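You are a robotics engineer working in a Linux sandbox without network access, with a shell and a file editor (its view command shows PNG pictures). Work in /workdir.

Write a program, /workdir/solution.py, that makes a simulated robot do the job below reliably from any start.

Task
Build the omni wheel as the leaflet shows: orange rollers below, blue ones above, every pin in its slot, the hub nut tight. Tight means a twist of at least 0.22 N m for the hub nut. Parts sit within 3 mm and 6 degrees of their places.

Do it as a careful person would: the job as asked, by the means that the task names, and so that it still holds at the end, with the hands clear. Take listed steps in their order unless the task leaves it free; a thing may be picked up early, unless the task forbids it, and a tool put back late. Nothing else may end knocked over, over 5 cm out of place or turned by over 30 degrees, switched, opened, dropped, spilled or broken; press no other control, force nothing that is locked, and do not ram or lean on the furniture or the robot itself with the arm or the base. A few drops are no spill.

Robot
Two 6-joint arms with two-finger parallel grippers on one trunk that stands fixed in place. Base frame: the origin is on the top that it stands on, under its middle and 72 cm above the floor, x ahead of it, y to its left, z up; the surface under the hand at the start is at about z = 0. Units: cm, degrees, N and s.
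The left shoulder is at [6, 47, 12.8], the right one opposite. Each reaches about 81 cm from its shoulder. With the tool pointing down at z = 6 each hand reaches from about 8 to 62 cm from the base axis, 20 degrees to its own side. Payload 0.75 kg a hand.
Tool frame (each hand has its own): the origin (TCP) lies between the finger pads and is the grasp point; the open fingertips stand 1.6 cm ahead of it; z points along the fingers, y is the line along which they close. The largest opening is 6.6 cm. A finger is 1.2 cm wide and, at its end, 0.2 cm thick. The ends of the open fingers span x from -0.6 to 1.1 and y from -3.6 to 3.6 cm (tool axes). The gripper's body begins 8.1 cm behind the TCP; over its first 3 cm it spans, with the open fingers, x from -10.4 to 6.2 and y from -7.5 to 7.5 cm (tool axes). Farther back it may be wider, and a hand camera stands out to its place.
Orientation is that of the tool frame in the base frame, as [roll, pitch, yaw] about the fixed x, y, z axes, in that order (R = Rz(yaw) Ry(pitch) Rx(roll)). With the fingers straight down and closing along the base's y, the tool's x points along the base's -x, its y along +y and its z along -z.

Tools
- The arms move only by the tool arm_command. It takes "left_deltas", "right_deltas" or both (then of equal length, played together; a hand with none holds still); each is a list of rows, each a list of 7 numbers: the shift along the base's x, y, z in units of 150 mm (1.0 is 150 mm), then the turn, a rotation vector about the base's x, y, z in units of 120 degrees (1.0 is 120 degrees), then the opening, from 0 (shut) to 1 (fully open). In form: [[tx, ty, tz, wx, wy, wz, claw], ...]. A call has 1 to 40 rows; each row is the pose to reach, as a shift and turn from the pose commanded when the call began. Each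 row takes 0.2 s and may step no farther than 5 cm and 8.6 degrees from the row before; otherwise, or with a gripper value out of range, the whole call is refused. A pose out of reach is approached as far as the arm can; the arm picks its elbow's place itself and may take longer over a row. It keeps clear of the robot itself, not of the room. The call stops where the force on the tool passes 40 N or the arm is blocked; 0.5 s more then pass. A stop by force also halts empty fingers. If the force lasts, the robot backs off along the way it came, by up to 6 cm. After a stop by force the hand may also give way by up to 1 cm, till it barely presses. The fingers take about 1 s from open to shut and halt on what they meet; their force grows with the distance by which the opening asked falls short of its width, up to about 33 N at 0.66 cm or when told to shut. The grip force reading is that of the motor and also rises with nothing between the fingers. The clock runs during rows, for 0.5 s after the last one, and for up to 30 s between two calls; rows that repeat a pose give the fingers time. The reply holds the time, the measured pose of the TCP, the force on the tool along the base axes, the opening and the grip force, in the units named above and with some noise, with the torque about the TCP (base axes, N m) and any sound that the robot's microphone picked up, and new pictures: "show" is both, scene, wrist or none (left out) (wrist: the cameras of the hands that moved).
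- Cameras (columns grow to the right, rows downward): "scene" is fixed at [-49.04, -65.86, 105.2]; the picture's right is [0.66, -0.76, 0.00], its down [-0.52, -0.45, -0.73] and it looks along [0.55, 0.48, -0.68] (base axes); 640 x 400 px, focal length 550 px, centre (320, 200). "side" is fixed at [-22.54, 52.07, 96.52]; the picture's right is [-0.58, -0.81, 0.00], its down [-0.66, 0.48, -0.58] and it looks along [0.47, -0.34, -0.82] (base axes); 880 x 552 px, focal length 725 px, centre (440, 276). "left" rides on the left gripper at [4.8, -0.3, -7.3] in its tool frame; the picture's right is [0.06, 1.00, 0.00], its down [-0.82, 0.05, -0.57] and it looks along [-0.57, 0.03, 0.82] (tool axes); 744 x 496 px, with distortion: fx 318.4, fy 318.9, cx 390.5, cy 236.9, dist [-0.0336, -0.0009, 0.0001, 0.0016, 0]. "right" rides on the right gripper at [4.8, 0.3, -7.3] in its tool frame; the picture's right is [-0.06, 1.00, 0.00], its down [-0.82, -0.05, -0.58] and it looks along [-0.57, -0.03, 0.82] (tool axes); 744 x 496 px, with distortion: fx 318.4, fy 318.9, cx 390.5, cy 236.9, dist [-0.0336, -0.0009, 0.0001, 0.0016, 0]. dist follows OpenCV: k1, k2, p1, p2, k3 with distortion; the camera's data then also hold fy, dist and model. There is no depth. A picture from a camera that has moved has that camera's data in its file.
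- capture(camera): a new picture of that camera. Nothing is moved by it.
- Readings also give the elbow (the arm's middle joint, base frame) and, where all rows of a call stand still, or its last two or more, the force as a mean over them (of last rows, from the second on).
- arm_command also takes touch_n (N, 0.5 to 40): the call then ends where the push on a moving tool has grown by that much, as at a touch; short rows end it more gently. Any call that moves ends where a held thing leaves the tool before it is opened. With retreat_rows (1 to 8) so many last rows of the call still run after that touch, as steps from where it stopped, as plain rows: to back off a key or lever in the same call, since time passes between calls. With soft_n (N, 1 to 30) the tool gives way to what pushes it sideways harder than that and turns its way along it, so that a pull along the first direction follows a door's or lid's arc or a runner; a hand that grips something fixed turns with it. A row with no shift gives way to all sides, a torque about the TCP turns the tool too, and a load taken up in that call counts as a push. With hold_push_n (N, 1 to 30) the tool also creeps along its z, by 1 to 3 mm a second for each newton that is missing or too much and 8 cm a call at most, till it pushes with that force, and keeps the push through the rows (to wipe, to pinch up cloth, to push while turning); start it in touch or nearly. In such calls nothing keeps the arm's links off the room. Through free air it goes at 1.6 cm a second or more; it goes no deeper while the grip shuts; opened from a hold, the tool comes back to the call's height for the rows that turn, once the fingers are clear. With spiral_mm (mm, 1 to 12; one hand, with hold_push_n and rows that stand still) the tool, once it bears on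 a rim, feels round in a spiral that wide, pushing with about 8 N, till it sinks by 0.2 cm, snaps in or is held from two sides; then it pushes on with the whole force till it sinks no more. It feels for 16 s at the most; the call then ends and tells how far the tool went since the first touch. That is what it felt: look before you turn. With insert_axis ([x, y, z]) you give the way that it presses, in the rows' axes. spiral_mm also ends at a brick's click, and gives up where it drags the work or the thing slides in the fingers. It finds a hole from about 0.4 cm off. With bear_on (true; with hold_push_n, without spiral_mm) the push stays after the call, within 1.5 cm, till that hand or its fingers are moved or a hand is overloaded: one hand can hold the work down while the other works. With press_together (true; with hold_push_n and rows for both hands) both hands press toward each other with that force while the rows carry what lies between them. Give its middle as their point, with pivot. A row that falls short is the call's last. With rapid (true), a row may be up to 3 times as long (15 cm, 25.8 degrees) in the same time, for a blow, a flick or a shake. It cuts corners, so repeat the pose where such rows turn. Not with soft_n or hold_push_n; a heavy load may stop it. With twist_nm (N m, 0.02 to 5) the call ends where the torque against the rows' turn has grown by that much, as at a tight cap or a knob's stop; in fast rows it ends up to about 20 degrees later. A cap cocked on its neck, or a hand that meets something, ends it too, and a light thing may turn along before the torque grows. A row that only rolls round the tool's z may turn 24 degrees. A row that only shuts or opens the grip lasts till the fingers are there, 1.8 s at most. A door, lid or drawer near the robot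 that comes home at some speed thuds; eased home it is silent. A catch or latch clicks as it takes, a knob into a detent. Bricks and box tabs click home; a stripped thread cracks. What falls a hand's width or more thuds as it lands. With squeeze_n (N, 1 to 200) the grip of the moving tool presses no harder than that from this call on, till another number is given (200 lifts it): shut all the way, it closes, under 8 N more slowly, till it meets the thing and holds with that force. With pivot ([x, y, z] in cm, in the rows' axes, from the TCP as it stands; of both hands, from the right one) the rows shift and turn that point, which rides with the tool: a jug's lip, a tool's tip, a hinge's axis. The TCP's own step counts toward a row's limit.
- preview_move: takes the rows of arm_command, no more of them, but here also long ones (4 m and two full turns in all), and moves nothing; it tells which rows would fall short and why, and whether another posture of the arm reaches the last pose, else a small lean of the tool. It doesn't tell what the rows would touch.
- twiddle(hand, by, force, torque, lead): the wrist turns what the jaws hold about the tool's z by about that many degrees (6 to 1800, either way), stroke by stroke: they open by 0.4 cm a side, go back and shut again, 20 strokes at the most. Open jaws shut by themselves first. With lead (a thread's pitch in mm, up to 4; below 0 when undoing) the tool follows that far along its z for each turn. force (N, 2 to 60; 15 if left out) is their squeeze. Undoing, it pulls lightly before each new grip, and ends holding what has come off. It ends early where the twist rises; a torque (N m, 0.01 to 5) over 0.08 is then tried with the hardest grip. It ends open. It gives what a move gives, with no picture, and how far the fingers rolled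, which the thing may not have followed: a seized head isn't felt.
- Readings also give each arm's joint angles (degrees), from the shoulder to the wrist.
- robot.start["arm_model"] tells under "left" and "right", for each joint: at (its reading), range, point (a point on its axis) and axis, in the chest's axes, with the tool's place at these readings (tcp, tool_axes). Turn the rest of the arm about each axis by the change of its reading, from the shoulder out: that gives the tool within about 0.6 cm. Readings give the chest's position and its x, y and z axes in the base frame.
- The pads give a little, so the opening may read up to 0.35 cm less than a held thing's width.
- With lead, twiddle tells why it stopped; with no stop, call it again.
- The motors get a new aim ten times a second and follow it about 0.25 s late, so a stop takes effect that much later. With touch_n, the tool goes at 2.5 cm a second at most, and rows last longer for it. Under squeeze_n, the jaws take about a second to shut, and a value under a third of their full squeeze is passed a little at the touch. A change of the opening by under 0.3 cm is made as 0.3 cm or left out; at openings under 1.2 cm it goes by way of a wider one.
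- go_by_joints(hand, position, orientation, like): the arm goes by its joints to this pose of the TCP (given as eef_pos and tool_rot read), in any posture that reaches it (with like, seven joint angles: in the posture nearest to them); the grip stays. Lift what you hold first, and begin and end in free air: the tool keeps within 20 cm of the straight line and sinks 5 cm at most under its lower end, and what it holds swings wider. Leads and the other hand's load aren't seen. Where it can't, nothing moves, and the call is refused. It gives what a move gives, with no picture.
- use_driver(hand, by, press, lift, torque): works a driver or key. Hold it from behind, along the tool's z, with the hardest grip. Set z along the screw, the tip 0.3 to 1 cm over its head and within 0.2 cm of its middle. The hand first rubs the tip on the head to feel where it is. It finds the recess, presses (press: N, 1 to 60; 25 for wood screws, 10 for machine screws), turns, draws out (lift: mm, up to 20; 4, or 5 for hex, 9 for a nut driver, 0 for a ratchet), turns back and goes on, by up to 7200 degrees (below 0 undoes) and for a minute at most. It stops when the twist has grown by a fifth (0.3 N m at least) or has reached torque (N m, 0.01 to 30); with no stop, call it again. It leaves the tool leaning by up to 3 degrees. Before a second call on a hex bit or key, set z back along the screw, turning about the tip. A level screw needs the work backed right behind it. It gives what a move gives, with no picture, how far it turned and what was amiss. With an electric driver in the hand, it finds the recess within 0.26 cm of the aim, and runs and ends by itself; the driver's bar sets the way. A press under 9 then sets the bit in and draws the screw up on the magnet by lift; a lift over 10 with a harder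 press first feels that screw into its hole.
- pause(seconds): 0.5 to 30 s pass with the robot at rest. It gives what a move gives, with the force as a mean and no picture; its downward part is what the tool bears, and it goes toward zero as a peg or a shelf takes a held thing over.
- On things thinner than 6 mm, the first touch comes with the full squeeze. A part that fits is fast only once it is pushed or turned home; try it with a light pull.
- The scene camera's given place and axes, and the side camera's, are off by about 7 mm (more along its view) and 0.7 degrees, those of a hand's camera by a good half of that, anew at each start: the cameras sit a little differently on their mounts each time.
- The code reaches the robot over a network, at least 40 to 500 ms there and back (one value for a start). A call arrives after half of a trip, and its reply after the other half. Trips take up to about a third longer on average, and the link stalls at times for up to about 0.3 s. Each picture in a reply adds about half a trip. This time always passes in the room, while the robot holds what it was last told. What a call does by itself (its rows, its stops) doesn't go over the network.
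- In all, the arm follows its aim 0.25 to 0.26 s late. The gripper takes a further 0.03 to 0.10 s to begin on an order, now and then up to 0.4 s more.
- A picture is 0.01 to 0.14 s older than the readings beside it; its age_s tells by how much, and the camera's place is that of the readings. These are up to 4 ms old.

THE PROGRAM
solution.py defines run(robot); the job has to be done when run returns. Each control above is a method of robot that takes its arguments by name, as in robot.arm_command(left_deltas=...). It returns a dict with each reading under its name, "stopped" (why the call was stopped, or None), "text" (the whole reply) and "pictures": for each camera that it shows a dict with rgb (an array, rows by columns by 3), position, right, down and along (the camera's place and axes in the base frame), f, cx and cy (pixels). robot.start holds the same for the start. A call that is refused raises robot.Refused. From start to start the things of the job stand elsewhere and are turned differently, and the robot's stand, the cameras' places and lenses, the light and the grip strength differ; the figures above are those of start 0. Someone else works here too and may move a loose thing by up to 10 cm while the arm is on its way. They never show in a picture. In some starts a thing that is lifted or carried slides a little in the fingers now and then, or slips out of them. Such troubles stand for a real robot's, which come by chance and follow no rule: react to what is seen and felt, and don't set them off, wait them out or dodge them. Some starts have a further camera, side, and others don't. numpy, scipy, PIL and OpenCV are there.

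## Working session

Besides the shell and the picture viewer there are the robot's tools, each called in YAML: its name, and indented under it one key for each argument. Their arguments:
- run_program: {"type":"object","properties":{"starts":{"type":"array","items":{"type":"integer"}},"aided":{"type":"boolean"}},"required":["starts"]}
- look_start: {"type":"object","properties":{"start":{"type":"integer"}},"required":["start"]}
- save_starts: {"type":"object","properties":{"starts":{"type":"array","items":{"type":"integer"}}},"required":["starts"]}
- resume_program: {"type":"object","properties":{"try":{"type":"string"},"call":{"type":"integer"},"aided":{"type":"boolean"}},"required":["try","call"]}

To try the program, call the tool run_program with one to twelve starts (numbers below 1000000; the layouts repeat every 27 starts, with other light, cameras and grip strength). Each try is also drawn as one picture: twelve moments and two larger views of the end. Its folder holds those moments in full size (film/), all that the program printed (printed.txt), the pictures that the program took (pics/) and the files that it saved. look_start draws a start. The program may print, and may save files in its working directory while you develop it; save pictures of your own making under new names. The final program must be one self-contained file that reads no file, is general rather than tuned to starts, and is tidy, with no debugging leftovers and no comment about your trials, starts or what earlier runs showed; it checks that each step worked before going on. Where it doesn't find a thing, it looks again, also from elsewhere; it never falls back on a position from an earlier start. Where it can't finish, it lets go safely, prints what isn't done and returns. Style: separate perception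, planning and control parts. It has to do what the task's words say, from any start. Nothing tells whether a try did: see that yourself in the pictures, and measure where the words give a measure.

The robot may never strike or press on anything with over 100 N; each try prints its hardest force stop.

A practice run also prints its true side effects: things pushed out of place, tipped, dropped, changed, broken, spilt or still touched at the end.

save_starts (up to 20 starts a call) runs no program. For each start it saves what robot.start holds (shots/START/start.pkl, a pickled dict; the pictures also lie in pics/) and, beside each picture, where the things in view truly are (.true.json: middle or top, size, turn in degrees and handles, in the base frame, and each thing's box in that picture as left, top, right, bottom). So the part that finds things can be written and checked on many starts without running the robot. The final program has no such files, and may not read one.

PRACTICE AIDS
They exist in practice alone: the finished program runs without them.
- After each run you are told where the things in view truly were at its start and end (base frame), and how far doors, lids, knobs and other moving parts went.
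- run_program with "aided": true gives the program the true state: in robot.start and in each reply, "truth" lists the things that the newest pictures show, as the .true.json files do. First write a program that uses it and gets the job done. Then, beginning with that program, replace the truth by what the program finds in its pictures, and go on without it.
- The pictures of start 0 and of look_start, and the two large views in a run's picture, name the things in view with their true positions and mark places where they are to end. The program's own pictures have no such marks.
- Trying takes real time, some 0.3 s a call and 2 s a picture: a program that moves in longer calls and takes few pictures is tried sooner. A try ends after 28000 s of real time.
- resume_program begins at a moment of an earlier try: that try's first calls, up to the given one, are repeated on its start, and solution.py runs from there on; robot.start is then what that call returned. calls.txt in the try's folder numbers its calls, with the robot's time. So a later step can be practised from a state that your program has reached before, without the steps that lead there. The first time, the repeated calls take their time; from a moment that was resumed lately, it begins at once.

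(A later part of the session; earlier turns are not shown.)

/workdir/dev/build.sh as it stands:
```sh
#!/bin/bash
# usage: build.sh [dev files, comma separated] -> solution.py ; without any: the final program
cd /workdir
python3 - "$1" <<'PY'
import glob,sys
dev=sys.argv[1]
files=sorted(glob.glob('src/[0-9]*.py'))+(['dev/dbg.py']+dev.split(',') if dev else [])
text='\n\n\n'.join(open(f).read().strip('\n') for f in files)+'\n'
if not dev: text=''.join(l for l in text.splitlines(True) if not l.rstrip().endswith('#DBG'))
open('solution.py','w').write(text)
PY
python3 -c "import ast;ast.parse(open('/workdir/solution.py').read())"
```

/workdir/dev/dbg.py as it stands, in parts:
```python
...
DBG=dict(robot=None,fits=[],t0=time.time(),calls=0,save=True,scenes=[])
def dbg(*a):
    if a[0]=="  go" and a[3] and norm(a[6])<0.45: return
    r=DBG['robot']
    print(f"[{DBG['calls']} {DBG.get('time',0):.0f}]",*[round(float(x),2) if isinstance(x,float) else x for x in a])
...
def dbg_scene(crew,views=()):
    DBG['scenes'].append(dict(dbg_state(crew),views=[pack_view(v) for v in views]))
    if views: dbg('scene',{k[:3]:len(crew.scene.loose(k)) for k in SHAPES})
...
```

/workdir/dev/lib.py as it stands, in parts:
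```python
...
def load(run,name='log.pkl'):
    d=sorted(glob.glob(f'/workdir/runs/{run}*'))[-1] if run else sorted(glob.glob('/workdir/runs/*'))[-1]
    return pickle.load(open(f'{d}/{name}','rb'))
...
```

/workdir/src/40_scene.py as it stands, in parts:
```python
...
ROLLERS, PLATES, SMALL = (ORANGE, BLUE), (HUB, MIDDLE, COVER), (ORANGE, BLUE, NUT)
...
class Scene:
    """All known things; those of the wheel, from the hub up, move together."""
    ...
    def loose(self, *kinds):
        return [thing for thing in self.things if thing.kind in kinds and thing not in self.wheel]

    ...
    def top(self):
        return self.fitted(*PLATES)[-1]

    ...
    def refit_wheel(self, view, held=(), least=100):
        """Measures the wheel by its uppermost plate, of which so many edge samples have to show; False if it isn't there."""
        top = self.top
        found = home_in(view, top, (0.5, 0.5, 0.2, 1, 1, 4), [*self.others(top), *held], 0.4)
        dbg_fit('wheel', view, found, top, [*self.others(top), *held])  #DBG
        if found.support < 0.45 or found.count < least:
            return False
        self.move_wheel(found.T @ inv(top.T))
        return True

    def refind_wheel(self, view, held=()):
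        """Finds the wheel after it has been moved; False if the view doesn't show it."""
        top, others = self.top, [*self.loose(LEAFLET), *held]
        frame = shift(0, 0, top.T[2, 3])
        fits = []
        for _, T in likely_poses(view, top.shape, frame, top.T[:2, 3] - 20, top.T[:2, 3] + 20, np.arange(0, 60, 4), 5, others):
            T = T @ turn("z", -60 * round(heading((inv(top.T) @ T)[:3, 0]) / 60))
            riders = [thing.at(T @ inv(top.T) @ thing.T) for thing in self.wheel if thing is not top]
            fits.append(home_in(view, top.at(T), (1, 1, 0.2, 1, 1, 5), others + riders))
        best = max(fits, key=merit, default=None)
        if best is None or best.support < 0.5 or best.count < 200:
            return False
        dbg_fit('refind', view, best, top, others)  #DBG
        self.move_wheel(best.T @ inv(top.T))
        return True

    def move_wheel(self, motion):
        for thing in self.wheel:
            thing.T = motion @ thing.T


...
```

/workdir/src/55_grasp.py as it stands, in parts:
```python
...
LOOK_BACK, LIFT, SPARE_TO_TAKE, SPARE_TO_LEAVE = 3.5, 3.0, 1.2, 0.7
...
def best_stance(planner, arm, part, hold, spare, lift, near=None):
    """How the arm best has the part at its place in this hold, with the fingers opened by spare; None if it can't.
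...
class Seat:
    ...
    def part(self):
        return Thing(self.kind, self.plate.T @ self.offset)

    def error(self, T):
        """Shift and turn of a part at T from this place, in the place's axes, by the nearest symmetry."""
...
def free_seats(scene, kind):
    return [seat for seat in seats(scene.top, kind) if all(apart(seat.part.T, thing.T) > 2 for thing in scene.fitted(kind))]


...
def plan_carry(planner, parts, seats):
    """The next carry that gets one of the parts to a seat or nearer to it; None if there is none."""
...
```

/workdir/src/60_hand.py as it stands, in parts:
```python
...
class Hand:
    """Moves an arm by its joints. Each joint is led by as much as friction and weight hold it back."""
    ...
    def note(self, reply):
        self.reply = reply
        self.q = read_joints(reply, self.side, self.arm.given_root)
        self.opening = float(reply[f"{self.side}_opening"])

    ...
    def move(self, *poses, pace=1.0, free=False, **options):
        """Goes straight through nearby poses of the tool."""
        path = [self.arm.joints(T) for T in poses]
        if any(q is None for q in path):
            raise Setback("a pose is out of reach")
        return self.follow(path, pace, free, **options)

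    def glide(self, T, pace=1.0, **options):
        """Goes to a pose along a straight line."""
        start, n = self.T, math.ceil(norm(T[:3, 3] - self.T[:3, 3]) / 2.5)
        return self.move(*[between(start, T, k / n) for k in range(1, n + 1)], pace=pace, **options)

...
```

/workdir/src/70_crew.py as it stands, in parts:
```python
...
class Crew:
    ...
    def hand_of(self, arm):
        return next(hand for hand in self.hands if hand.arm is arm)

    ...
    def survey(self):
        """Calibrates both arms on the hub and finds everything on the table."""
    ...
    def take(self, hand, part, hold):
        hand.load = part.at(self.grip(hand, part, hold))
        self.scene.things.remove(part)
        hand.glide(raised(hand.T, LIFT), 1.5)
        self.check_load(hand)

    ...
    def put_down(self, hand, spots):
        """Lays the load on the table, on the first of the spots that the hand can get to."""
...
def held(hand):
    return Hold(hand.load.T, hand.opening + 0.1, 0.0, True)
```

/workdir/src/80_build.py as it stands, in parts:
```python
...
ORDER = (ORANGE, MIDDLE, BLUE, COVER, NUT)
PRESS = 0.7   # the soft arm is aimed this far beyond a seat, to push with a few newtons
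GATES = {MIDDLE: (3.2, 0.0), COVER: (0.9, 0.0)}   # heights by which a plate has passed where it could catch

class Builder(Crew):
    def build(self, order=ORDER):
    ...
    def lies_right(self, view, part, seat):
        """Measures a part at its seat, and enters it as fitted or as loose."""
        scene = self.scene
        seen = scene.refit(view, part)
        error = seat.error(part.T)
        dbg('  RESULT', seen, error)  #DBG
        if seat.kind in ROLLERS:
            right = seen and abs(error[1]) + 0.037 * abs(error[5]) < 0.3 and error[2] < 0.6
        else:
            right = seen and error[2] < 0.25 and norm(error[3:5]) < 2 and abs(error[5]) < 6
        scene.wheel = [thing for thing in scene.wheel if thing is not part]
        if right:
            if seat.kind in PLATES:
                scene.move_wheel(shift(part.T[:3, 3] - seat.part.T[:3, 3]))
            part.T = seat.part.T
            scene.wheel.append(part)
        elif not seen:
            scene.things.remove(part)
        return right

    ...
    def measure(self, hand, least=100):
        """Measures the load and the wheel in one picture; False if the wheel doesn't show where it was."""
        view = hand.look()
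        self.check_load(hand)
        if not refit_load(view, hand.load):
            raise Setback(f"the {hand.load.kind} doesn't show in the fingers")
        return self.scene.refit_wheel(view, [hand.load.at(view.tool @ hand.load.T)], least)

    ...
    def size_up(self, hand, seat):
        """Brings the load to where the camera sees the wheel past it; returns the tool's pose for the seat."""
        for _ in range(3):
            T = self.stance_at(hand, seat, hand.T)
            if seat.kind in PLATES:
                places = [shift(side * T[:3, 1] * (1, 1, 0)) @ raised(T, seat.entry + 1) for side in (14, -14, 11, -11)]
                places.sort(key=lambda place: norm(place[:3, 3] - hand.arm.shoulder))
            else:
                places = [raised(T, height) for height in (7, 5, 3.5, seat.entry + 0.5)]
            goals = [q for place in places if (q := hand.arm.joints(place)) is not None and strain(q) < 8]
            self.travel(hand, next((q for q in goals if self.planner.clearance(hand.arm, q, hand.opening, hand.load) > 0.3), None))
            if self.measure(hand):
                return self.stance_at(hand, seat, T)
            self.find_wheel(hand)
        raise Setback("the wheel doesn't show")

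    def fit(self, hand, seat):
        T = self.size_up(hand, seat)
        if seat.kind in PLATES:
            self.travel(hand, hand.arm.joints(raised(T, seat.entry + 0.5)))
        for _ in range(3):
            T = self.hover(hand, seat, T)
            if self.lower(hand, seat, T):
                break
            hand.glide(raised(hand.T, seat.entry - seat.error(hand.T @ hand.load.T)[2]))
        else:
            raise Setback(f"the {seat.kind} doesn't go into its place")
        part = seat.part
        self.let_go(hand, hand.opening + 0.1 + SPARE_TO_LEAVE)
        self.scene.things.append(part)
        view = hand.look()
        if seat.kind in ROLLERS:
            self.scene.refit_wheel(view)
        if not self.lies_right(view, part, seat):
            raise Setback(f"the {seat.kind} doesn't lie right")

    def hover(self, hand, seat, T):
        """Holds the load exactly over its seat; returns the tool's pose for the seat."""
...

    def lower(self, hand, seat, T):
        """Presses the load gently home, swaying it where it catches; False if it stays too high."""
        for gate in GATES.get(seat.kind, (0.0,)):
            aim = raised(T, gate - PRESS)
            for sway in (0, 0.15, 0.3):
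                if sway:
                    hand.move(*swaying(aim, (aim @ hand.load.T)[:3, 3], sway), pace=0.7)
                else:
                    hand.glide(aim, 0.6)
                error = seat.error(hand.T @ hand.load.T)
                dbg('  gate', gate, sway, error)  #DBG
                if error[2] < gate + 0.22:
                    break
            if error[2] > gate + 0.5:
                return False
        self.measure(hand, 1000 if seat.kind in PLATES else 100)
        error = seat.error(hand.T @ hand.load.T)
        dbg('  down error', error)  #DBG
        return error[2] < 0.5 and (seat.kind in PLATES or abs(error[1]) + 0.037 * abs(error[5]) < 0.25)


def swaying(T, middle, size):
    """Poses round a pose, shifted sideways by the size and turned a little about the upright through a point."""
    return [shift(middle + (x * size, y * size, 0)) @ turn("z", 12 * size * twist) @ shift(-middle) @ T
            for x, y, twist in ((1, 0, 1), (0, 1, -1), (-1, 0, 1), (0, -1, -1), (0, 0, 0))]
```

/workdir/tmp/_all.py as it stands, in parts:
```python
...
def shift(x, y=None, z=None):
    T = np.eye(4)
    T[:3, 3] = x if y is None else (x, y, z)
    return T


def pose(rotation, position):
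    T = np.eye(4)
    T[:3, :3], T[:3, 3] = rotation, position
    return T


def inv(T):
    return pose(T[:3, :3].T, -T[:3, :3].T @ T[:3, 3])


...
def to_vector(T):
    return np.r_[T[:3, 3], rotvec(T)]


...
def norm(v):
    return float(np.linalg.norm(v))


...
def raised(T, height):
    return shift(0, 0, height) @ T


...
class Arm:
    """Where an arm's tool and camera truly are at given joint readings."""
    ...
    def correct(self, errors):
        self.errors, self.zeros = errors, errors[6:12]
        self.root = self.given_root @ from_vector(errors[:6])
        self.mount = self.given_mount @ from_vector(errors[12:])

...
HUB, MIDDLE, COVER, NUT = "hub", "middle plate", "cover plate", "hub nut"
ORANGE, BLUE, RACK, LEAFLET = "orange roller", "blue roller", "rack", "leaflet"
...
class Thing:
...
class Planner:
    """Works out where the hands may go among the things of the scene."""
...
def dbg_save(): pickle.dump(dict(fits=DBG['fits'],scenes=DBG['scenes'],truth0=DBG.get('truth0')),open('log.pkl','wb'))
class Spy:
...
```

```bash
cd /workdir; for r in 014_start7 014_start23; do grep "CARRY\|SETB\|error\|RESULT\|STOP\|gate\|search" runs/$r/printed.txt | cut -c1-130 | awk '/CARRY blue/{exit} {print}' ; done
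```

```text
[31 77] CARRY orange roller [28.16 30.73  1.25] left lean 0.0 cost 1.13 seat [30.77  1.88  1.55]
[45 131]   hover error [-0.04 -0.12  1.78  0.    0.25  0.08] tilt 9.95
[46 134]   gate 0.0 0 [-0.09 -0.09  0.26  0.    0.43  0.33]
[47 137]   gate 0.0 0.15 [-0.14 -0.04  0.11  0.    0.75 -0.01]
[48 137]   down error [-0.03 -0.02  0.13  0.    0.74  0.73]
[51 141]   RESULT True [-0.01  0.01  0.08  0.   -2.67  0.31]
[51 141] CARRY orange roller [39.92 16.    1.25] left lean 0.0 cost 1.23 seat [20.68  0.04  1.5 ]
[61 160]   hover error [-0.    0.05  1.75  0.   -0.68 -1.04] tilt 10.24
[62 163]   gate 0.0 0 [ 0.06  0.12  0.42  0.   -0.56 -0.05]
[63 167]   gate 0.0 0.15 [ 0.2   0.02  0.09  0.   -0.8  -0.34]
[64 167]   down error [ 0.01  0.01  0.08  0.    0.35 -0.31]
[67 170]   RESULT True [-0.    0.03  0.07  0.    1.83  0.13]
[67 170] CARRY orange roller [ 6.82 20.61  1.25] left lean 0.0 cost 1.27 seat [22.46  4.78  1.52]
[79 192]   hover error [ 0.02 -0.01  1.77  0.   -0.24 -1.13] tilt 10.15
[80 194]   gate 0.0 0 [ 0.04  0.04  0.01  0.    0.16 -0.33]
[81 194]   down error [ 0.05  0.04  0.02  0.    0.93 -0.05]
[84 198]   RESULT True [0.02 0.03 0.07 0.   1.6  0.05]
[84 198] CARRY orange roller [39.59 29.48  1.25] left lean 0.0 cost 1.28 seat [27.54  5.71  1.54]
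[96 222]   hover error [-0.03  0.04  1.65  0.    0.89  0.44] tilt 10.06
[97 224]   gate 0.0 0 [-0.1   0.22  0.82  0.    0.82 -0.09]
[98 228]   gate 0.0 0.15 [-0.19  0.37  0.85  0.    1.07  0.17]
[99 233]   gate 0.0 0.3 [-0.32  0.37  0.83  0.    1.14 -0.13]
[102 237]   hover error [ 0.09 -0.09  1.76  0.    4.92  3.46] tilt 15.58
[104 239]   hover error [-0.05 -0.05  1.68  0.    2.78  0.28] tilt 16.53
[108 246]   hover error [-0.06  0.1   1.64  0.    0.77  0.17] tilt 16.86
[109 248]   gate 0.0 0 [-0.03  0.24  0.76  0.    0.65  0.11]
[110 252]   gate 0.0 0.15 [-0.13  0.23  0.28  0.    0.89 -0.65]
[111 257]   gate 0.0 0.3 [-0.24  0.2  -0.08  0.    0.82  0.05]
[112 257]   down error [-0.05 -0.01  0.02  0.    1.23  1.04]
[115 260]   RESULT True [-0.05 -0.01  0.02  0.   -1.5   0.62]
[115 260] CARRY orange roller [22.3  35.85  1.24] left lean 0.0 cost 3.49 seat [23.89 -4.24  1.48]
[129 285]   hover error [-0.02 -0.06  1.94  0.   -1.    0.33] tilt 5.21
[130 288]   gate 0.0 0 [ 0.12 -0.15  0.35  0.   -0.73 -0.36]
[131 292]   gate 0.0 0.15 [ 0.17 -0.19  0.26  0.   -0.71 -0.08]
[132 296]   gate 0.0 0.3 [ 0.16 -0.3   0.06  0.   -0.6  -1.07]
[133 296]   down error [ 0.04 -0.    0.02  0.    0.6   0.77]
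[136 300]   RESULT True [0.01 0.01 0.07 0.   2.2  0.41]
[136 300] CARRY orange roller [4.97 9.92 1.24] left lean 19.0 cost 12.91 seat [29.03 -4.06  1.54]
[146 319]   hover error [ 0.03 -0.05  1.67  0.   -0.16 -0.43] tilt 18.19
[147 321]   gate 0.0 0 [ 0.04 -0.09 -0.08  0.    0.47 -0.21]
[148 321]   down error [ 0.12 -0.03  0.05  0.   -3.75 -0.24]
[151 324]   RESULT True [ 0.13 -0.04  0.05  0.   -1.84 -0.63]
[151 324] CARRY middle plate [35.4  45.77 -0.01] left lean 0.0 cost 0.21 seat [26.07  0.08  1.71]
[153 329]   RESULT True [ 0.04  0.08  0.09  0.    1.86 -0.3 ]
[153 329]   RESULT True [-0.02  0.05  0.03  0.    1.21 -0.01]
[153 329]   RESULT True [0.09 0.03 0.11 0.   0.36 0.01]
[153 329]   RESULT True [ 0.04  0.    0.1   0.   -1.33  0.32]
[153 329]   RESULT True [ 0.06  0.12  0.16  0.   -4.83  2.49]
[153 329]   RESULT True [ 0.09  0.07  0.12  0.    0.37 -1.09]
[167 355]   hover error [ 0.01 -0.09  6.57 -0.09 -0.02 -0.13] tilt 3.89
[168 358]   gate 3.2 0 [ 0.11  0.01  2.63  0.01 -0.01 -0.19]
[169 360]   gate 0.0 0 [ 0.11 -0.04 -0.05 -0.05 -0.02 -0.29]
[170 360]   down error [ 0.1  -0.04 -0.04  0.05  0.08 -0.3 ]
[173 364]   RESULT True [ 0.06 -0.06  0.03 -0.18 -0.04  0.19]
[31 82] CARRY orange roller [14.78 15.59  1.25] left lean 0.0 cost 1.04 seat [25.48 -1.16  1.49]
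[41 128]   hover error [ 0.04  0.09  1.91  0.   -0.11 -0.06] tilt 10.21
[42 131]   gate 0.0 0 [ 0.08  0.07  0.72  0.   -0.64  0.22]
[43 135]   gate 0.0 0.15 [ 0.31  0.01  0.56  0.   -1.04 -0.57]
[44 140]   gate 0.0 0.3 [ 0.35  0.03 -0.05  0.   -1.08 -0.61]
[45 140]   down error [-0.04  0.01  0.07  0.    0.56  0.49]
[48 144]   RESULT True [-0.08  0.02  0.1   0.    2.01  0.56]
[48 144] CARRY orange roller [45.54 26.14  1.25] left lean 0.0 cost 1.08 seat [34.83  3.1   1.46]
[61 173]   hover error [ 0.06 -0.23  1.7   0.   -1.18  0.37] tilt 10.08
[66 182]   hover error [-0.02  0.03  1.53  0.   -0.86 -0.09] tilt 10.06
[67 185]   gate 0.0 0 [-0.1  -0.02  0.51  0.    0.75 -0.08]
[68 189]   gate 0.0 0.15 [-0.28 -0.06  0.54  0.    1.35 -0.27]
[69 194]   gate 0.0 0.3 [-0.47 -0.14  0.56  0.    1.68  0.14]
[72 198]   hover error [0.36 0.04 1.78 0.   4.57 1.83] tilt 9.99
[76 206]   hover error [0.09 0.07 1.6  0.   5.64 1.41] tilt 12.46
[78 208]   hover error [ 0.06 -0.01  1.47  0.    1.12  0.63] tilt 13.33
[79 211]   gate 0.0 0 [-0.33 -0.12  0.68  0.    1.09 -0.13]
[80 215]   gate 0.0 0.15 [-0.3  -0.16  0.26  0.    1.09  0.02]
[81 220]   gate 0.0 0.3 [-0.34 -0.02  0.02  0.    1.07 -0.24]
[82 220]   down error [-0.01 -0.    0.1   0.    2.57  0.96]
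[85 224]   RESULT True [-0.02  0.01  0.06  0.   -1.38  0.69]
[85 224] CARRY orange roller [43.05  5.95  1.24] left lean 0.0 cost 1.11 seat [26.31  3.56  1.43]
[87 229] SETBACK the orange roller isn't where it was
[89 233]   search orange roller left (46, 6)
[89 233] CARRY orange roller [44.68 16.93  1.25] left lean 0.0 cost 1.27 seat [31.02  5.64  1.44]
[100 258]   hover error [ 0.09 -0.08  1.78  0.   -1.56  0.38] tilt 10.14
[101 261]   gate 0.0 0 [-0.12  0.25  0.64  0.    0.36 -0.27]
[102 265]   gate 0.0 0.15 [-0.1   0.28  0.4   0.    0.81 -0.38]
[103 270]   gate 0.0 0.3 [-0.15  0.36  0.15  0.    0.53  0.17]
[104 270]   down error [ 0.06  0.04  0.37  0.    4.02 -1.3 ]
[107 274]   RESULT True [ 0.02 -0.03  0.07  0.   -1.96 -0.3 ]
[107 274] CARRY orange roller [45.54 -6.77  1.25] right lean 0.0 cost 1.49 seat [35.11 -2.62  1.46]
[121 307]   hover error [-0.09  0.05  1.81  0.    0.47  0.15] tilt 10.11
[122 310]   gate 0.0 0 [ 0.08  0.01 -0.04  0.   -0.28  0.15]
[123 310]   down error [ 0.05  0.02 -0.    0.    0.36 -0.03]
[126 315]   RESULT True [ 0.04  0.02  0.03  0.    0.58 -0.43]
[126 315] CARRY orange roller [46.82 12.02  1.24] left lean 0.0 cost 1.64 seat [26.55  3.12  1.46]
[141 349]   hover error [-0.03 -0.13  2.    0.    1.04 -0.58] tilt 10.34
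[142 352]   gate 0.0 0 [ 0.1   0.07  0.03  0.   -0.09 -0.07]
[143 352]   down error [ 0.05  0.05 -0.01  0.    1.01 -0.62]
[146 356]   RESULT True [0.02 0.03 0.09 0.   3.13 0.06]
[146 356] CARRY orange roller [47.17 -1.59  1.25] right lean 0.0 cost 6.51 seat [30.48 -4.99  1.5 ]
[157 384]   hover error [ 0.   -0.02  1.52  0.   -0.83 -0.55] tilt 4.9
[158 386]   gate 0.0 0 [ 0.06  0.1  -0.01  0.   -0.24 -0.17]
[159 386]   down error [ 0.01  0.06 -0.01  0.   -0.81 -0.45]
[162 390]   RESULT True [0.06 0.04 0.03 0.   2.42 0.35]
[162 390] CARRY middle plate [24.54 39.84 -0.01] left lean 0.0 cost 0.79 seat [30.83  0.2   1.73]
[166 402]   RESULT True [-0.03  0.09 -0.05  0.    1.81 -0.33]
[166 402]   RESULT True [ 0.    0.08  0.05  0.   -0.01  0.71]
[166 402]   RESULT True [-0.03  0.03  0.01  0.    0.54  0.87]
[166 402]   RESULT True [ 0.04  0.1   0.02  0.   -3.64  2.23]
[166 402]   RESULT True [ 0.09  0.09 -0.03  0.   -2.75 -0.31]
[166 402]   RESULT True [ 0.04  0.09 -0.04  0.   -1.07  0.12]
[180 429]   hover error [-0.01 -0.13  7.67 -0.31  0.03 -0.05] tilt 0.0
[181 433]   gate 3.2 0 [ 0.04 -0.04  2.76 -0.02  0.05 -0.41]
[182 436]   gate 0.0 0 [ 0.03 -0.09 -0.02 -0.41  0.12 -0.37]
[183 436]   down error [ 0.03 -0.04  0.01  0.19  0.06 -0.38]
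[186 440]   RESULT True [ 0.06 -0.09 -0.22 -0.21  0.09  0.58]
```

```bash
cd /workdir && python3 - <<'E'
def sub(path,old,new,count=1):
    s=open(path).read(); assert old in s,(path,old); open(path,'w').write(s.replace(old,new,count))
p='src/40_scene.py'
sub(p,'self.move_wheel(found.T @ inv(top.T))','self.move_wheel(found.T)')
sub(p,'self.move_wheel(best.T @ inv(top.T))','self.move_wheel(best.T)')
sub(p,'''    def move_wheel(self, motion):
''','''    def move_wheel(self, T):
        """Moves the wheel so that its uppermost plate has this pose."""
        motion = T @ np.linalg.inv(self.top.T)
''')
sub('src/80_build.py','scene.move_wheel(shift(part.T[:3, 3] - seat.part.T[:3, 3]))','scene.move_wheel(shift(part.T[:3, 3] - seat.part.T[:3, 3]) @ scene.top.T)')
E
cat > dev/x_zig.py <<'E'
PAT={
 'A':[(0,0,-0.5)],
 'B':[(0,0,1.35),(.17,0,1.2),(-.17,0,1.05),(.17,0,.9),(-.17,0,.75),(0,0,.6),(0,.13,.4),(0,-.13,.2),(0,.1,0),(0,0,-.5)],
 'C':[(.25,0,1.4),(.25,0,1.0),(-.25,0,.8),(.1,0,.6),(0,.15,.4),(0,-.15,.1),(0,0,-.5)],
}
def run(robot):
    robot=Spy(robot); rng=np.random.default_rng(0)
    try:
        crew=Builder(robot); crew.survey(); sc=crew.scene
        carry=plan_carry(crew.planner,sc.loose(ORANGE),free_seats(sc,ORANGE)); hand=crew.hand_of(carry.arm)
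        crew.take(hand,carry.part,carry.hold)
        for k in range(12):
            seat=free_seats(sc,ORANGE)[k%6]
            try:
                s=best_stance(crew.planner,hand.arm,seat.part,held(hand),SPARE_TO_LEAVE,2.2)
                if s is None or s.cost>8: continue
                T=crew.size_up(hand,seat)
                for name in rng.permutation(list(PAT)):
                    T=crew.hover(hand,seat,T); e0=seat.error(hand.T@hand.load.T); w0=sc.top.T.copy(); l0=hand.load.T.copy()
                    R=seat.part.T[:3,:3]
                    hand.move(*[shift(R@np.array(p))@T for p in PAT[name]],pace=0.6)
                    crew.measure(hand); e=seat.error(hand.T@hand.load.T); d=to_vector(inv(w0)@sc.top.T)
                    print('TRIAL',name,k%6,e0[:3],'->',e[[0,1,2,4,5]],'hub moved %.2f %.1f'%(norm(d[:2]),d[5]),'pitch %.1f'%to_vector(inv(l0)@hand.load.T)[4])
                    hand.glide(raised(hand.T,2.2-e[2]))
            except Setback as e: print('SETBACK',e)
    finally: dbg_save(); print('.\n'*700,end='')
E
dev/build.sh dev/x_zig.py
```

```text
(no output)
```

run_program:
  starts: [7,23]

```text
start 7: the program ran to its end; ended at 565 s after 305 calls; force stops 0; side effects: omni orange4 is still touched; picture: runs/015_start7/film.png
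truly, at the start (base frame, cm): wheel hub middle [25.8, 1.0, 4.0], turned 10.0 degrees; middle plate middle [35.6, 45.6, 2.2], turned 111.0 degrees; cover plate middle [28.0, -40.4, 1.1], turned 167.0 degrees; roller middle [39.9, 29.5, 1.1], turned 41.0 degrees; roller middle [5.0, 9.9, 1.1], turned 108.0 degrees; roller middle [22.5, 35.9, 1.1], turned -18.0 degrees; roller middle [28.4, 30.7, 1.3], turned -88.0 degrees; roller middle [7.0, 20.6, 1.1], turned -120.0 degrees; roller middle [40.2, 16.0, 1.1], turned 169.0 degrees; roller middle [11.7, -2.4, 1.1], turned 91.0 degrees; roller middle [5.8, -11.7, 1.1], turned -70.0 degrees; roller middle [40.0, 8.8, 1.1], turned 1.0 degrees; roller middle [41.1, -18.9, 1.1], turned 146.0 degrees; roller middle [30.0, -26.6, 1.5], turned 1.0 degrees; roller middle [40.5, -5.2, 1.1], turned -43.0 degrees; hub nut middle [43.5, -33.8, 0.8], turned -97.0 degrees
truly, at the end (base frame, cm): wheel hub middle [26.2, 0.6, 4.0], turned 10.0 degrees; middle plate middle [35.6, 45.6, 2.2], turned 111.0 degrees; cover plate middle [28.0, -40.4, 1.1], turned 167.0 degrees; roller middle [39.9, 29.5, 1.1], turned 41.0 degrees; roller middle [5.0, 9.9, 1.1], turned 108.0 degrees; roller middle [22.5, 35.9, 1.1], turned -18.0 degrees; roller middle [28.4, 30.7, 1.3], turned -88.0 degrees; roller middle [29.6, -3.3, 3.5], turned 40.0 degrees; roller middle [40.2, 16.0, 1.1], turned 169.0 degrees; roller middle [11.7, -2.4, 1.1], turned 91.0 degrees; roller middle [5.8, -11.7, 1.1], turned -70.0 degrees; roller middle [40.0, 8.8, 1.1], turned 1.0 degrees; roller middle [41.1, -18.9, 1.1], turned 146.0 degrees; roller middle [30.0, -26.6, 1.5], turned 1.0 degrees; roller middle [40.5, -5.2, 1.1], turned -43.0 degrees; hub nut middle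 [43.5, -33.8, 0.8], turned -97.0 degrees
   hover error [ 0.1   0.05  1.43  0.   -0.38  0.06] tilt 13.67
[294 546]    #171 load orange sup 0.79 n 121 moved [ 0.01  0.   -0.03 -0.   -0.68  0.11]
[294 546]    #172 wheel hub sup 0.79 n 356 moved [ 0.06 -0.13  0.02 -0.02 -0.03  0.06]
TRIAL B 5 [0.1  0.05 1.43] -> [ 0.01 -0.03  0.02 -0.58  0.15] hub moved 0.14 0.1 pitch -0.7
[300 556]    #173 load orange sup 0.77 n 120 moved [-0.01 -0.    0.01  0.    0.96 -0.29]
[300 556]    #174 wheel hub sup 0.79 n 354 moved [ 0.02 -0.01 -0.02 -0.03  0.01 -0.02]
[300 556]   hover error [-0.03  0.15  1.3   0.    0.12 -0.04] tilt 10.24
[302 559]    #175 load orange sup 0.78 n 119 moved [ 0.   -0.01 -0.    0.    0.53  0.21]
[302 559]    #176 wheel hub sup 0.78 n 368 moved [-0.02 -0.   -0.02  0.02  0.05 -0.01]
[302 559]   hover error [ 0.06 -0.01  1.45  0.    0.74  0.17] tilt 9.87
[304 563]    #177 load orange sup 0.81 n 120 moved [ 0.    0.01  0.   -0.   -0.66  0.15]
[304 563]    #178 wheel hub sup 0.81 n 334 moved [ 0.01 -0.01  0.03 -0.07 -0.13  0.02]
TRIAL C 5 [ 0.06 -0.01  1.45] -> [ 0.05 -0.14  0.32 -0.5   0.4 ] hub moved 0.01 0.0 pitch -0.7
.
.
.
.
.
.
.
.
.
.
.
.
.
.
.
.
.
.
.
.
.
.
.
.
.
.
.
.
.
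.
.
.
.
.
.
.
.
.
.
.
.
.
.
.
.
.
.
.
.
.
.
.
.
.
.
.
.
.
.
.
.
.
.
.
.
.
.
.
.
.
.
.
.
.
.
.
.
.
.
.
.
.
.
.
.
.
.
.
.
.
.
.
.
.
.
.
.
.
.
.
.
.
.
.
.
.
.
.
.
.
.
.
.
.
.
.
.
.
.
.
.
.
.
.
.
.
.
.
.
.
.
.
.
.
.
.
.
.
.
.
.
.
.
.
.
.
.
.
.
.
.
.
.
.
.
.
.
.
.
.
.
.
.
.
.
.
.
.
.
.
.
.
.
.
.
.
.
.
.
.
.
.
.
.
.
.
.
.
.
.
.
.
.
.
.
.
.
.
.
.
.
.
.
.
.
.
.
.
.
.
.
.
.
.
.
.
.
.
.
.
.
.
.
.
.
.
.
.
.
.
.
.
.
.
.
.
.
.
.
.
.
.
.
.
.
.
.
.
.
.
.
.
.
.
.
.
.
.
.
.
.
.
.
.
.
.
.
.
.
.
.
.
.
.
.
.
.
.
.
.
.
.
.
.
.
.
.
.
.
.
.
.
.
.
.
.
.
.
.
.
.
.
.
.
.
.
.
.
.
.
.
.
.
.
.
.
.
.
.
.
.
.
.
.
.
.
.
.
.
.
.
.
.
.
.
.
.
.
.
.
.
.
.
.
.
.
.
.
.
.
.
.
.
.
.
.
.
.
.
.
.
.
.
.
.
.
.
.
.
.
.
.
.
.
.
.
.
.
.
.
.
.
.
.
.
.
.
.
.
.
.
.
.
.
.
.
.
.
.
.
.
.
.
.
.
.
.
.
.
.
.
.
.
.
.
.
.
.
.
.
.
.
.
.
.
.
.
.
.
.
.
.
.
.
.
.
.
.
.
.
.
.
.
.
.
.
.
.
.
.
.
.
.
.
.
.
.
.
.
.
.
.
.
.
.
.
.
.
.
.
.
.
.
.
.
.
.
.
.
.
.
.
.
.
.
.
.
.
.
.
.
.
.
.
.
.
.
.
.
.
.
.
.
.
.
.
.
.
.
.
.
.
.
.
.
.
.
.
.
.
.
.
.
.
.
.
.
.
.
.
.
.
.
.
.
.
.
.
.
.
.
.
.
.
.
.
.
.
.
.
.
.
.
.
.
.
.
.
.
.
.
.
.
.
.
.
.
.
.
.
.
.
.
.
.
.
.
.
.
.
.
.
.
.
.
.
.
.
.
.
.
.
.
.
.
.
.
.
.
.
.
.
.
.
.
.
.
.
.
.
.
.
.
.
.
.
.
.
.
.
.
.
.
.
.
.
.
.
.
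.
.
.
.
.
.
.
.
.
.
.
.
.
.
.
.
.
.
.
.
.
.
.
.
.
.
.
.
.
.
.
.
.
.
.
.
.
.
.
.
.
.
.
.
.
.
.
.
.
.
.
.
.
.
.
.
.
.
.
.
.
.
.
.
.
.
.
.
.
.
.

start 23: the program crashed; ended at 111 s after 33 calls; force stops 0; side effects: none; picture: runs/015_start23/film.png
truly, at the start (base frame, cm): wheel hub middle [30.1, 1.4, 4.0], turned -92.0 degrees; middle plate middle [24.3, 39.9, 2.2], turned 63.0 degrees; cover plate middle [33.5, -44.6, 1.1], turned -98.0 degrees; roller middle [47.4, -1.2, 1.1], turned -34.0 degrees; roller middle [14.7, 15.7, 1.1], turned 144.0 degrees; roller middle [45.7, -6.4, 1.1], turned 174.0 degrees; roller middle [43.2, 6.3, 1.1], turned -58.0 degrees; roller middle [44.7, 17.3, 1.1], turned 88.0 degrees; roller middle [45.5, 26.4, 1.1], turned -79.0 degrees; roller middle [13.6, -2.6, 1.1], turned 138.0 degrees; roller middle [17.6, -35.1, 1.1], turned -150.0 degrees; roller middle [45.3, -26.8, 1.1], turned -166.0 degrees; roller middle [10.9, -18.5, 1.1], turned 6.0 degrees; roller middle [32.2, -8.8, 1.3], turned 154.0 degrees; roller middle [18.3, -20.2, 1.1], turned -67.0 degrees; hub nut middle [57.5, -24.4, 0.8], turned 110.0 degrees
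truly, at the end (base frame, cm): wheel hub middle [30.1, 1.4, 4.0], turned -92.0 degrees; middle plate middle [24.3, 39.9, 2.2], turned 63.0 degrees; cover plate middle [33.5, -44.6, 1.1], turned -98.0 degrees; roller middle [47.4, -1.2, 1.1], turned -34.0 degrees; roller middle [14.7, 15.7, 1.1], turned 144.0 degrees; roller middle [45.7, -6.4, 1.1], turned 174.0 degrees; roller middle [43.2, 6.3, 1.1], turned -58.0 degrees; roller middle [44.7, 17.3, 1.1], turned 88.0 degrees; roller middle [45.5, 26.4, 1.1], turned -79.0 degrees; roller middle [13.6, -2.6, 1.1], turned 138.0 degrees; roller middle [17.6, -35.1, 1.1], turned -150.0 degrees; roller middle [45.3, -26.8, 1.1], turned -166.0 degrees; roller middle [10.9, -18.5, 1.1], turned 6.0 degrees; roller middle [32.2, -8.8, 1.3], turned 154.0 degrees; roller middle [18.3, -20.2, 1.1], turned -67.0 degrees; hub nut middle [57.5, -24.4, 0.8], turned 110.0 degrees
.4), ('r', 'm', 0.2), ('r', 'h', 0.3), ('r', 'h', 0.5), ('r', 'h', 0.3), ('l', 'h', 0.3), ('l', 'h', 0.6), ('l', 'h', 0.3), ('l', 'c', 0.5), ('l', 'h', 0.4)]
[31 78] scene {'hub': 1, 'mid': 1, 'cov': 1, 'ora': 7, 'blu': 6, 'rac': 4, 'lea': 1}
[33 110]    #0 refit orange sup 0.12 n 159 moved [-0.21 -0.14  0.   -0.   -0.01  1.89]
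.
.
.
.
.
.
.
.
.
.
.
.
.
.
.
.
.
.
.
.
.
.
.
.
.
.
.
.
.
.
.
.
.
.
.
.
.
.
.
.
.
.
.
.
.
.
.
.
.
.
.
.
.
.
.
.
.
.
.
.
.
.
.
.
.
.
.
.
.
.
.
.
.
.
.
.
.
.
.
.
.
.
.
.
.
.
.
.
.
.
.
.
.
.
.
.
.
.
.
.
.
.
.
.
.
.
.
.
.
.
.
.
.
.
.
.
.
.
.
.
.
.
.
.
.
.
.
.
.
.
.
.
.
.
.
.
.
.
.
.
.
.
.
.
.
.
.
.
.
.
.
.
.
.
.
.
.
.
.
.
.
.
.
.
.
.
.
.
.
.
.
.
.
.
.
.
.
.
.
.
.
.
.
.
.
.
.
.
.
.
.
.
.
.
.
.
.
.
.
.
.
.
.
.
.
.
.
.
.
.
.
.
.
.
.
.
.
.
.
.
.
.
.
.
.
.
.
.
.
.
.
.
.
.
.
.
.
.
.
.
.
.
.
.
.
.
.
.
.
.
.
.
.
.
.
.
.
.
.
.
.
.
.
.
.
.
.
.
.
.
.
.
.
.
.
.
.
.
.
.
.
.
.
.
.
.
.
.
.
.
.
.
.
.
.
.
.
.
.
.
.
.
.
.
.
.
.
.
.
.
.
.
.
.
.
.
.
.
.
.
.
.
.
.
.
.
.
.
.
.
.
.
.
.
.
.
.
.
.
.
.
.
.
.
.
.
.
.
.
.
.
.
.
.
.
.
.
.
.
.
.
.
.
.
.
.
.
.
.
.
.
.
.
.
.
.
.
.
.
.
.
.
.
.
.
.
.
.
.
.
.
.
.
.
.
.
.
.
.
.
.
.
.
.
.
.
.
.
.
.
.
.
.
.
.
.
.
.
.
.
.
.
.
.
.
.
.
.
.
.
.
.
.
.
.
.
.
.
.
.
.
.
.
.
.
.
.
.
.
.
.
.
.
.
.
.
.
.
.
.
.
.
.
.
.
.
.
.
.
.
.
.
.
.
.
.
.
.
.
.
.
.
.
.
.
.
.
.
.
.
.
.
.
.
.
.
.
.
.
.
.
.
.
.
.
.
.
.
.
.
.
.
.
.
.
.
.
.
.
.
.
.
.
.
.
.
.
.
.
.
.
.
.
.
.
.
.
.
.
.
.
.
.
.
.
.
.
.
.
.
.
.
.
.
.
.
.
.
.
.
.
.
.
.
.
.
.
.
.
.
.
.
.
.
.
.
.
.
.
.
.
.
.
.
.
.
.
.
.
.
.
.
.
.
.
.
.
.
.
.
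.
.
.
.
.
.
.
.
.
.
.
.
.
.
.
.
.
.
.
.
.
.
.
.
.
.
.
.
.
.
.
.
.
.
.
.
.
.
.
.
.
.
.
.
.
.
.
.
.
.
.
.
.
.
.
.
.
.
.
.
.
.
.
.
.
.
.
.
.
.
.
.
.
.
.
.
.
.
.
.
.
.
.
.
.
.
.
.
.
.
.
.
.
.
.
.
.
.
.
.
Traceback (most recent call last):
  File "solution.py", line 1769, in run
    crew.take(hand,carry.part,carry.hold)
    ~~~~~~~~~^^^^^^^^^^^^^^^^^^^^^^^^^^^^
  File "solution.py", line 1519, in take
    hand.load = part.at(self.grip(hand, part, hold))
                        ~~~~~~~~~^^^^^^^^^^^^^^^^^^
  File "solution.py", line 1507, in grip
    T = self.reach_for(hand, part, hold)
  File "solution.py", line 1497, in reach_for
    raise Missing(f"the {part.kind} isn't where it was", part)
<run_path>.Missing: the orange roller isn't where it was
```

```bash
cd /workdir; for r in 015_start7 015_start23; do grep "TRIAL\|SETB" runs/$r/printed.txt | sort -s -k2,2 | cut -c7-130 ; done
```

```text
A 0 [ 0.   -0.06  1.7 ] -> [-0.03 -0.03  0.1  -0.09  0.76] hub moved 0.01 -0.1 pitch 0.5
A 1 [ 0.05 -0.03  1.68] -> [-0.03  0.04  0.75  5.29  2.  ] hub moved 0.03 -0.2 pitch -5.0
A 2 [0.05 0.   1.68] -> [ 0.06  0.06 -0.04  1.52  0.18] hub moved 0.05 -0.0 pitch -1.6
A 3 [-0.03  0.03  1.72] -> [ 0.01  0.03  0.   -1.26 -0.39] hub moved 0.01 -0.0 pitch -1.0
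A 4 [0.01 0.04 1.53] -> [ 0.04  0.03  0.02 -0.43 -0.04] hub moved 0.02 0.2 pitch -0.3
A 5 [-0.01  0.04  1.51] -> [ 0.01 -0.05 -0.02 -0.69  0.3 ] hub moved 0.00 -0.1 pitch -1.0
A 0 [-0.09  0.    1.85] -> [-0.06 -0.03 -0.03 -1.13 -0.32] hub moved 0.03 -0.0 pitch -1.7
A 1 [-0.02 -0.02  1.72] -> [-0.02  0.02  0.1   1.84  0.6 ] hub moved 0.01 0.1 pitch 1.5
A 2 [0.02 0.06 1.73] -> [-0.05  0.05  0.04 -3.09 -0.29] hub moved 0.03 -0.0 pitch -3.0
A 3 [-0.07  0.    1.64] -> [ 0.06  0.07  0.3  -0.45 -0.63] hub moved 0.00 0.0 pitch 0.0
A 4 [ 0.07 -0.06  1.66] -> [ 0.03  0.01  0.02 -0.54 -0.16] hub moved 0.01 0.2 pitch -0.2
A 5 [-0.02  0.01  1.62] -> [ 0.02 -0.05 -0.   -0.43  0.15] hub moved 0.04 -0.1 pitch -0.7
B 0 [-0.02 -0.03  1.73] -> [-0.04  0.01  0.03 -1.25  0.42] hub moved 0.03 -0.2 pitch 1.6
B 1 [ 0.1  -0.02  1.72] -> [-0.05  0.03  0.01  0.08  0.26] hub moved 0.07 -0.7 pitch 0.5
B 2 [-0.02  0.03  1.77] -> [ 0.07  0.04 -0.01  1.29  0.16] hub moved 0.02 0.1 pitch -1.5
B 3 [ 0.   -0.02  1.84] -> [ 0.02  0.04  0.   -0.81 -0.57] hub moved 0.05 0.1 pitch -0.5
B 4 [-0.08  0.03  1.76] -> [ 0.01  0.02  0.   -1.17 -0.13] hub moved 0.03 0.0 pitch -1.0
B 5 [-0.09  0.08  1.72] -> [ 0.04 -0.01  0.01  0.16  0.37] hub moved 0.03 0.0 pitch 0.1
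B 0 [0.06 0.06 1.68] -> [-0.28 -0.09  1.    1.95 -0.6 ] hub moved 0.01 -0.2 pitch 0.4
B 1 [-0.01 -0.06  1.59] -> [-0.04  0.05 -0.04 -1.74 -0.21] hub moved 0.04 -0.2 pitch -2.2
B 2 [-0.06 -0.02  1.66] -> [ 0.03  0.05  0.1  -1.74  0.09] hub moved 0.02 0.0 pitch -1.7
B 3 [-0.05  0.    1.7 ] -> [ 0.    0.09  0.6  -2.98 -1.51] hub moved 0.08 1.1 pitch -2.2
B 4 [-0.   -0.12  1.46] -> [ 0.01  0.02 -0.01 -1.21 -0.06] hub moved 0.02 0.2 pitch -1.0
B 5 [0.1  0.05 1.43] -> [ 0.01 -0.03  0.02 -0.58  0.15] hub moved 0.14 0.1 pitch -0.7
C 0 [ 0.03 -0.04  1.6 ] -> [-0.16 -0.02  0.85  5.78 -0.22] hub moved 0.03 -0.2 pitch -4.4
C 1 [ 0.06 -0.03  1.76] -> [ 0.04  0.01  0.06 -0.04  0.48] hub moved 0.07 -0.7 pitch 0.4
C 2 [0.06 0.04 1.77] -> [-0.02  0.03  0.08 -0.57 -0.25] hub moved 0.05 -0.3 pitch 0.6
C 3 [ 0.   -0.05  1.63] -> [ 0.05  0.05  0.19 -0.76 -0.57] hub moved 0.04 0.3 pitch -0.3
C 4 [-0.1  -0.04  1.51] -> [ 0.02  0.01  0.09 -0.86  0.04] hub moved 0.05 0.3 pitch -0.5
C 5 [ 0.03 -0.01  1.91] -> [ 0.06 -0.19  0.37  0.88  0.48] hub moved 0.03 -0.0 pitch 0.5
C 0 [-0.04 -0.06  1.82] -> [-0.04 -0.04 -0.01 -0.78 -0.04] hub moved 0.02 -0.3 pitch -1.4
C 1 [-0.05  0.01  1.79] -> [-0.09  0.12  0.27 -1.06  0.07] hub moved 0.02 -0.1 pitch -1.6
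C 2 [ 0.08 -0.04  1.68] -> [-0.04  0.05  0.05 -3.18 -0.14] hub moved 0.04 0.0 pitch -3.2
C 3 [0.03 0.03 1.92] -> [0.03 0.   0.11 0.1  0.07] hub moved 0.03 -0.3 pitch 0.1
C 4 [-0.08  0.03  1.47] -> [ 0.03 -0.15  0.4  -1.16  0.16] hub moved 0.02 0.1 pitch -0.5
C 5 [ 0.06 -0.01  1.45] -> [ 0.05 -0.14  0.32 -0.5   0.4 ] hub moved 0.01 0.0 pitch -0.7
```

```bash
cd /workdir && python3 - <<'E'
s=open('src/80_build.py').read()
a=s.index('    def lower(self'); b=s.index('def swaying')
s=s[:a]+'''    def lower_roller(self, hand, seat, T):
        """Presses a roller gently home; False unless both pins are then in or over their slots."""
        hand.glide(raised(T, -PRESS), 0.6)
        self.measure(hand)
        error = seat.error(hand.T @ hand.load.T)
        dbg('  down error', error)  #DBG
        return error[2] < 0.5 and pin_miss(error) < 0.22

    def lower_plate(self, hand, seat, T):
        """Presses a plate gently home, swaying it where it catches; False if it stays too high."""
        for gate in (CATCH[seat.kind] - 0.8, 0.0):
            aim = raised(T, gate - PRESS)
            for sway in (0, 0.15, 0.3):
                if sway:
                    hand.move(*swaying(aim, (aim @ hand.load.T)[:3, 3], sway), pace=0.7)
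                else:
                    hand.glide(aim, 0.6)
                height = seat.error(hand.T @ hand.load.T)[2]
                dbg('  gate', gate, sway, seat.error(hand.T @ hand.load.T))  #DBG
                if height < gate + 0.22:
                    break
            if height > gate + 0.35:
                return False
        return True


def pin_miss(error):
    """How far to the side of its slot the worse pin of a roller is."""
    return abs(error[1]) + 2.1 * abs(math.radians(error[5]))


'''+s[b:]
s=s.replace('PRESS = 0.7 ','PRESS = 0.5 ').replace('GATES = {MIDDLE: (3.2, 0.0), COVER: (0.9, 0.0)}   # heights by which a plate has passed where it could catch','CATCH = {MIDDLE: 4.1, COVER: 1.73}   # heights over their seats at which the plates meet the hexagon that guides them')
s=s.replace('abs(error[1]) + 0.037 * abs(error[5]) < 0.3','pin_miss(error) < 0.33')
s=s.replace('''        for _ in range(3):
            T = self.hover(hand, seat, T)
            if self.lower(hand, seat, T):''','''        lower = self.lower_plate if seat.kind in PLATES else self.lower_roller
        for _ in range(5):
            T = self.hover(hand, seat, T)
            if lower(hand, seat, T):''')
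s=s.replace('''            hand.glide(raised(hand.T, seat.entry - seat.error(hand.T @ hand.load.T)[2]))''','''            hand.glide(raised(hand.T, seat.entry + 0.3 - seat.error(hand.T @ hand.load.T)[2]))''')
open('src/80_build.py','w').write(s)
E
cat >> dev/dbg.py <<'E'
def dbg_end(): dbg_save(); print('real',round(time.time()-DBG['t0'])); print('='*1500)
def dbg_restore(robot,run,call):
    import glob
    L=pickle.load(open(sorted(glob.glob(f'/workdir/runs/{run}*'))[-1]+'/log.pkl','rb')); d=[s for s in L['scenes'] if s['call']==call][-1]
    crew=Builder.__new__(Builder); crew.hands=[]; DBG['calls']=call
    crew.scene=sc=Scene(); sc.things=[Thing(k,T,None,s,c) for k,T,s,c in d['things']]; sc.wheel=[sc.things[i] for i in d['wheel']]
    for h in d['hands']:
        a=Arm(h['side'],h['shoulder'],h['mount']); a.correct(h['errors']); H=Hand.__new__(Hand); H.robot,H.arm,H.side=robot,a,a.side; H.note(robot.start)
        H.aim,H.trim,H.way,H.claw,H.trim_known=h['aim'],h['trim'],h['way'],h['claw'],h['trim_known']; H.load=h['load'] and Thing(*h['load']); crew.hands.append(H)
    crew.planner=Planner([h.arm for h in crew.hands],sc)
    return crew
E
cat > dev/x_roll.py <<'E'
def run(robot):
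    robot=Spy(robot)
    try:
        crew=Builder(robot); crew.survey(); crew.build(ORDER[:4]); dbg_scene(crew); dbg('BEFORE NUT')
        for _ in range(3):
            carry=plan_carry(crew.planner,crew.scene.loose(NUT),free_seats(crew.scene,NUT)); hand=crew.hand_of(carry.arm)
            crew.take(hand,carry.part,carry.hold)
            if carry.seat: break
            crew.put_down(hand,[carry.spot])
        T=crew.size_up(hand,carry.seat); T=crew.hover(hand,carry.seat,T); dbg_scene(crew); dbg('HOVERING')
    except Setback as e: print('GAVE UP',e)
    finally: dbg_end()
E
dev/build.sh dev/x_roll.py
```

```text
(no output)
```

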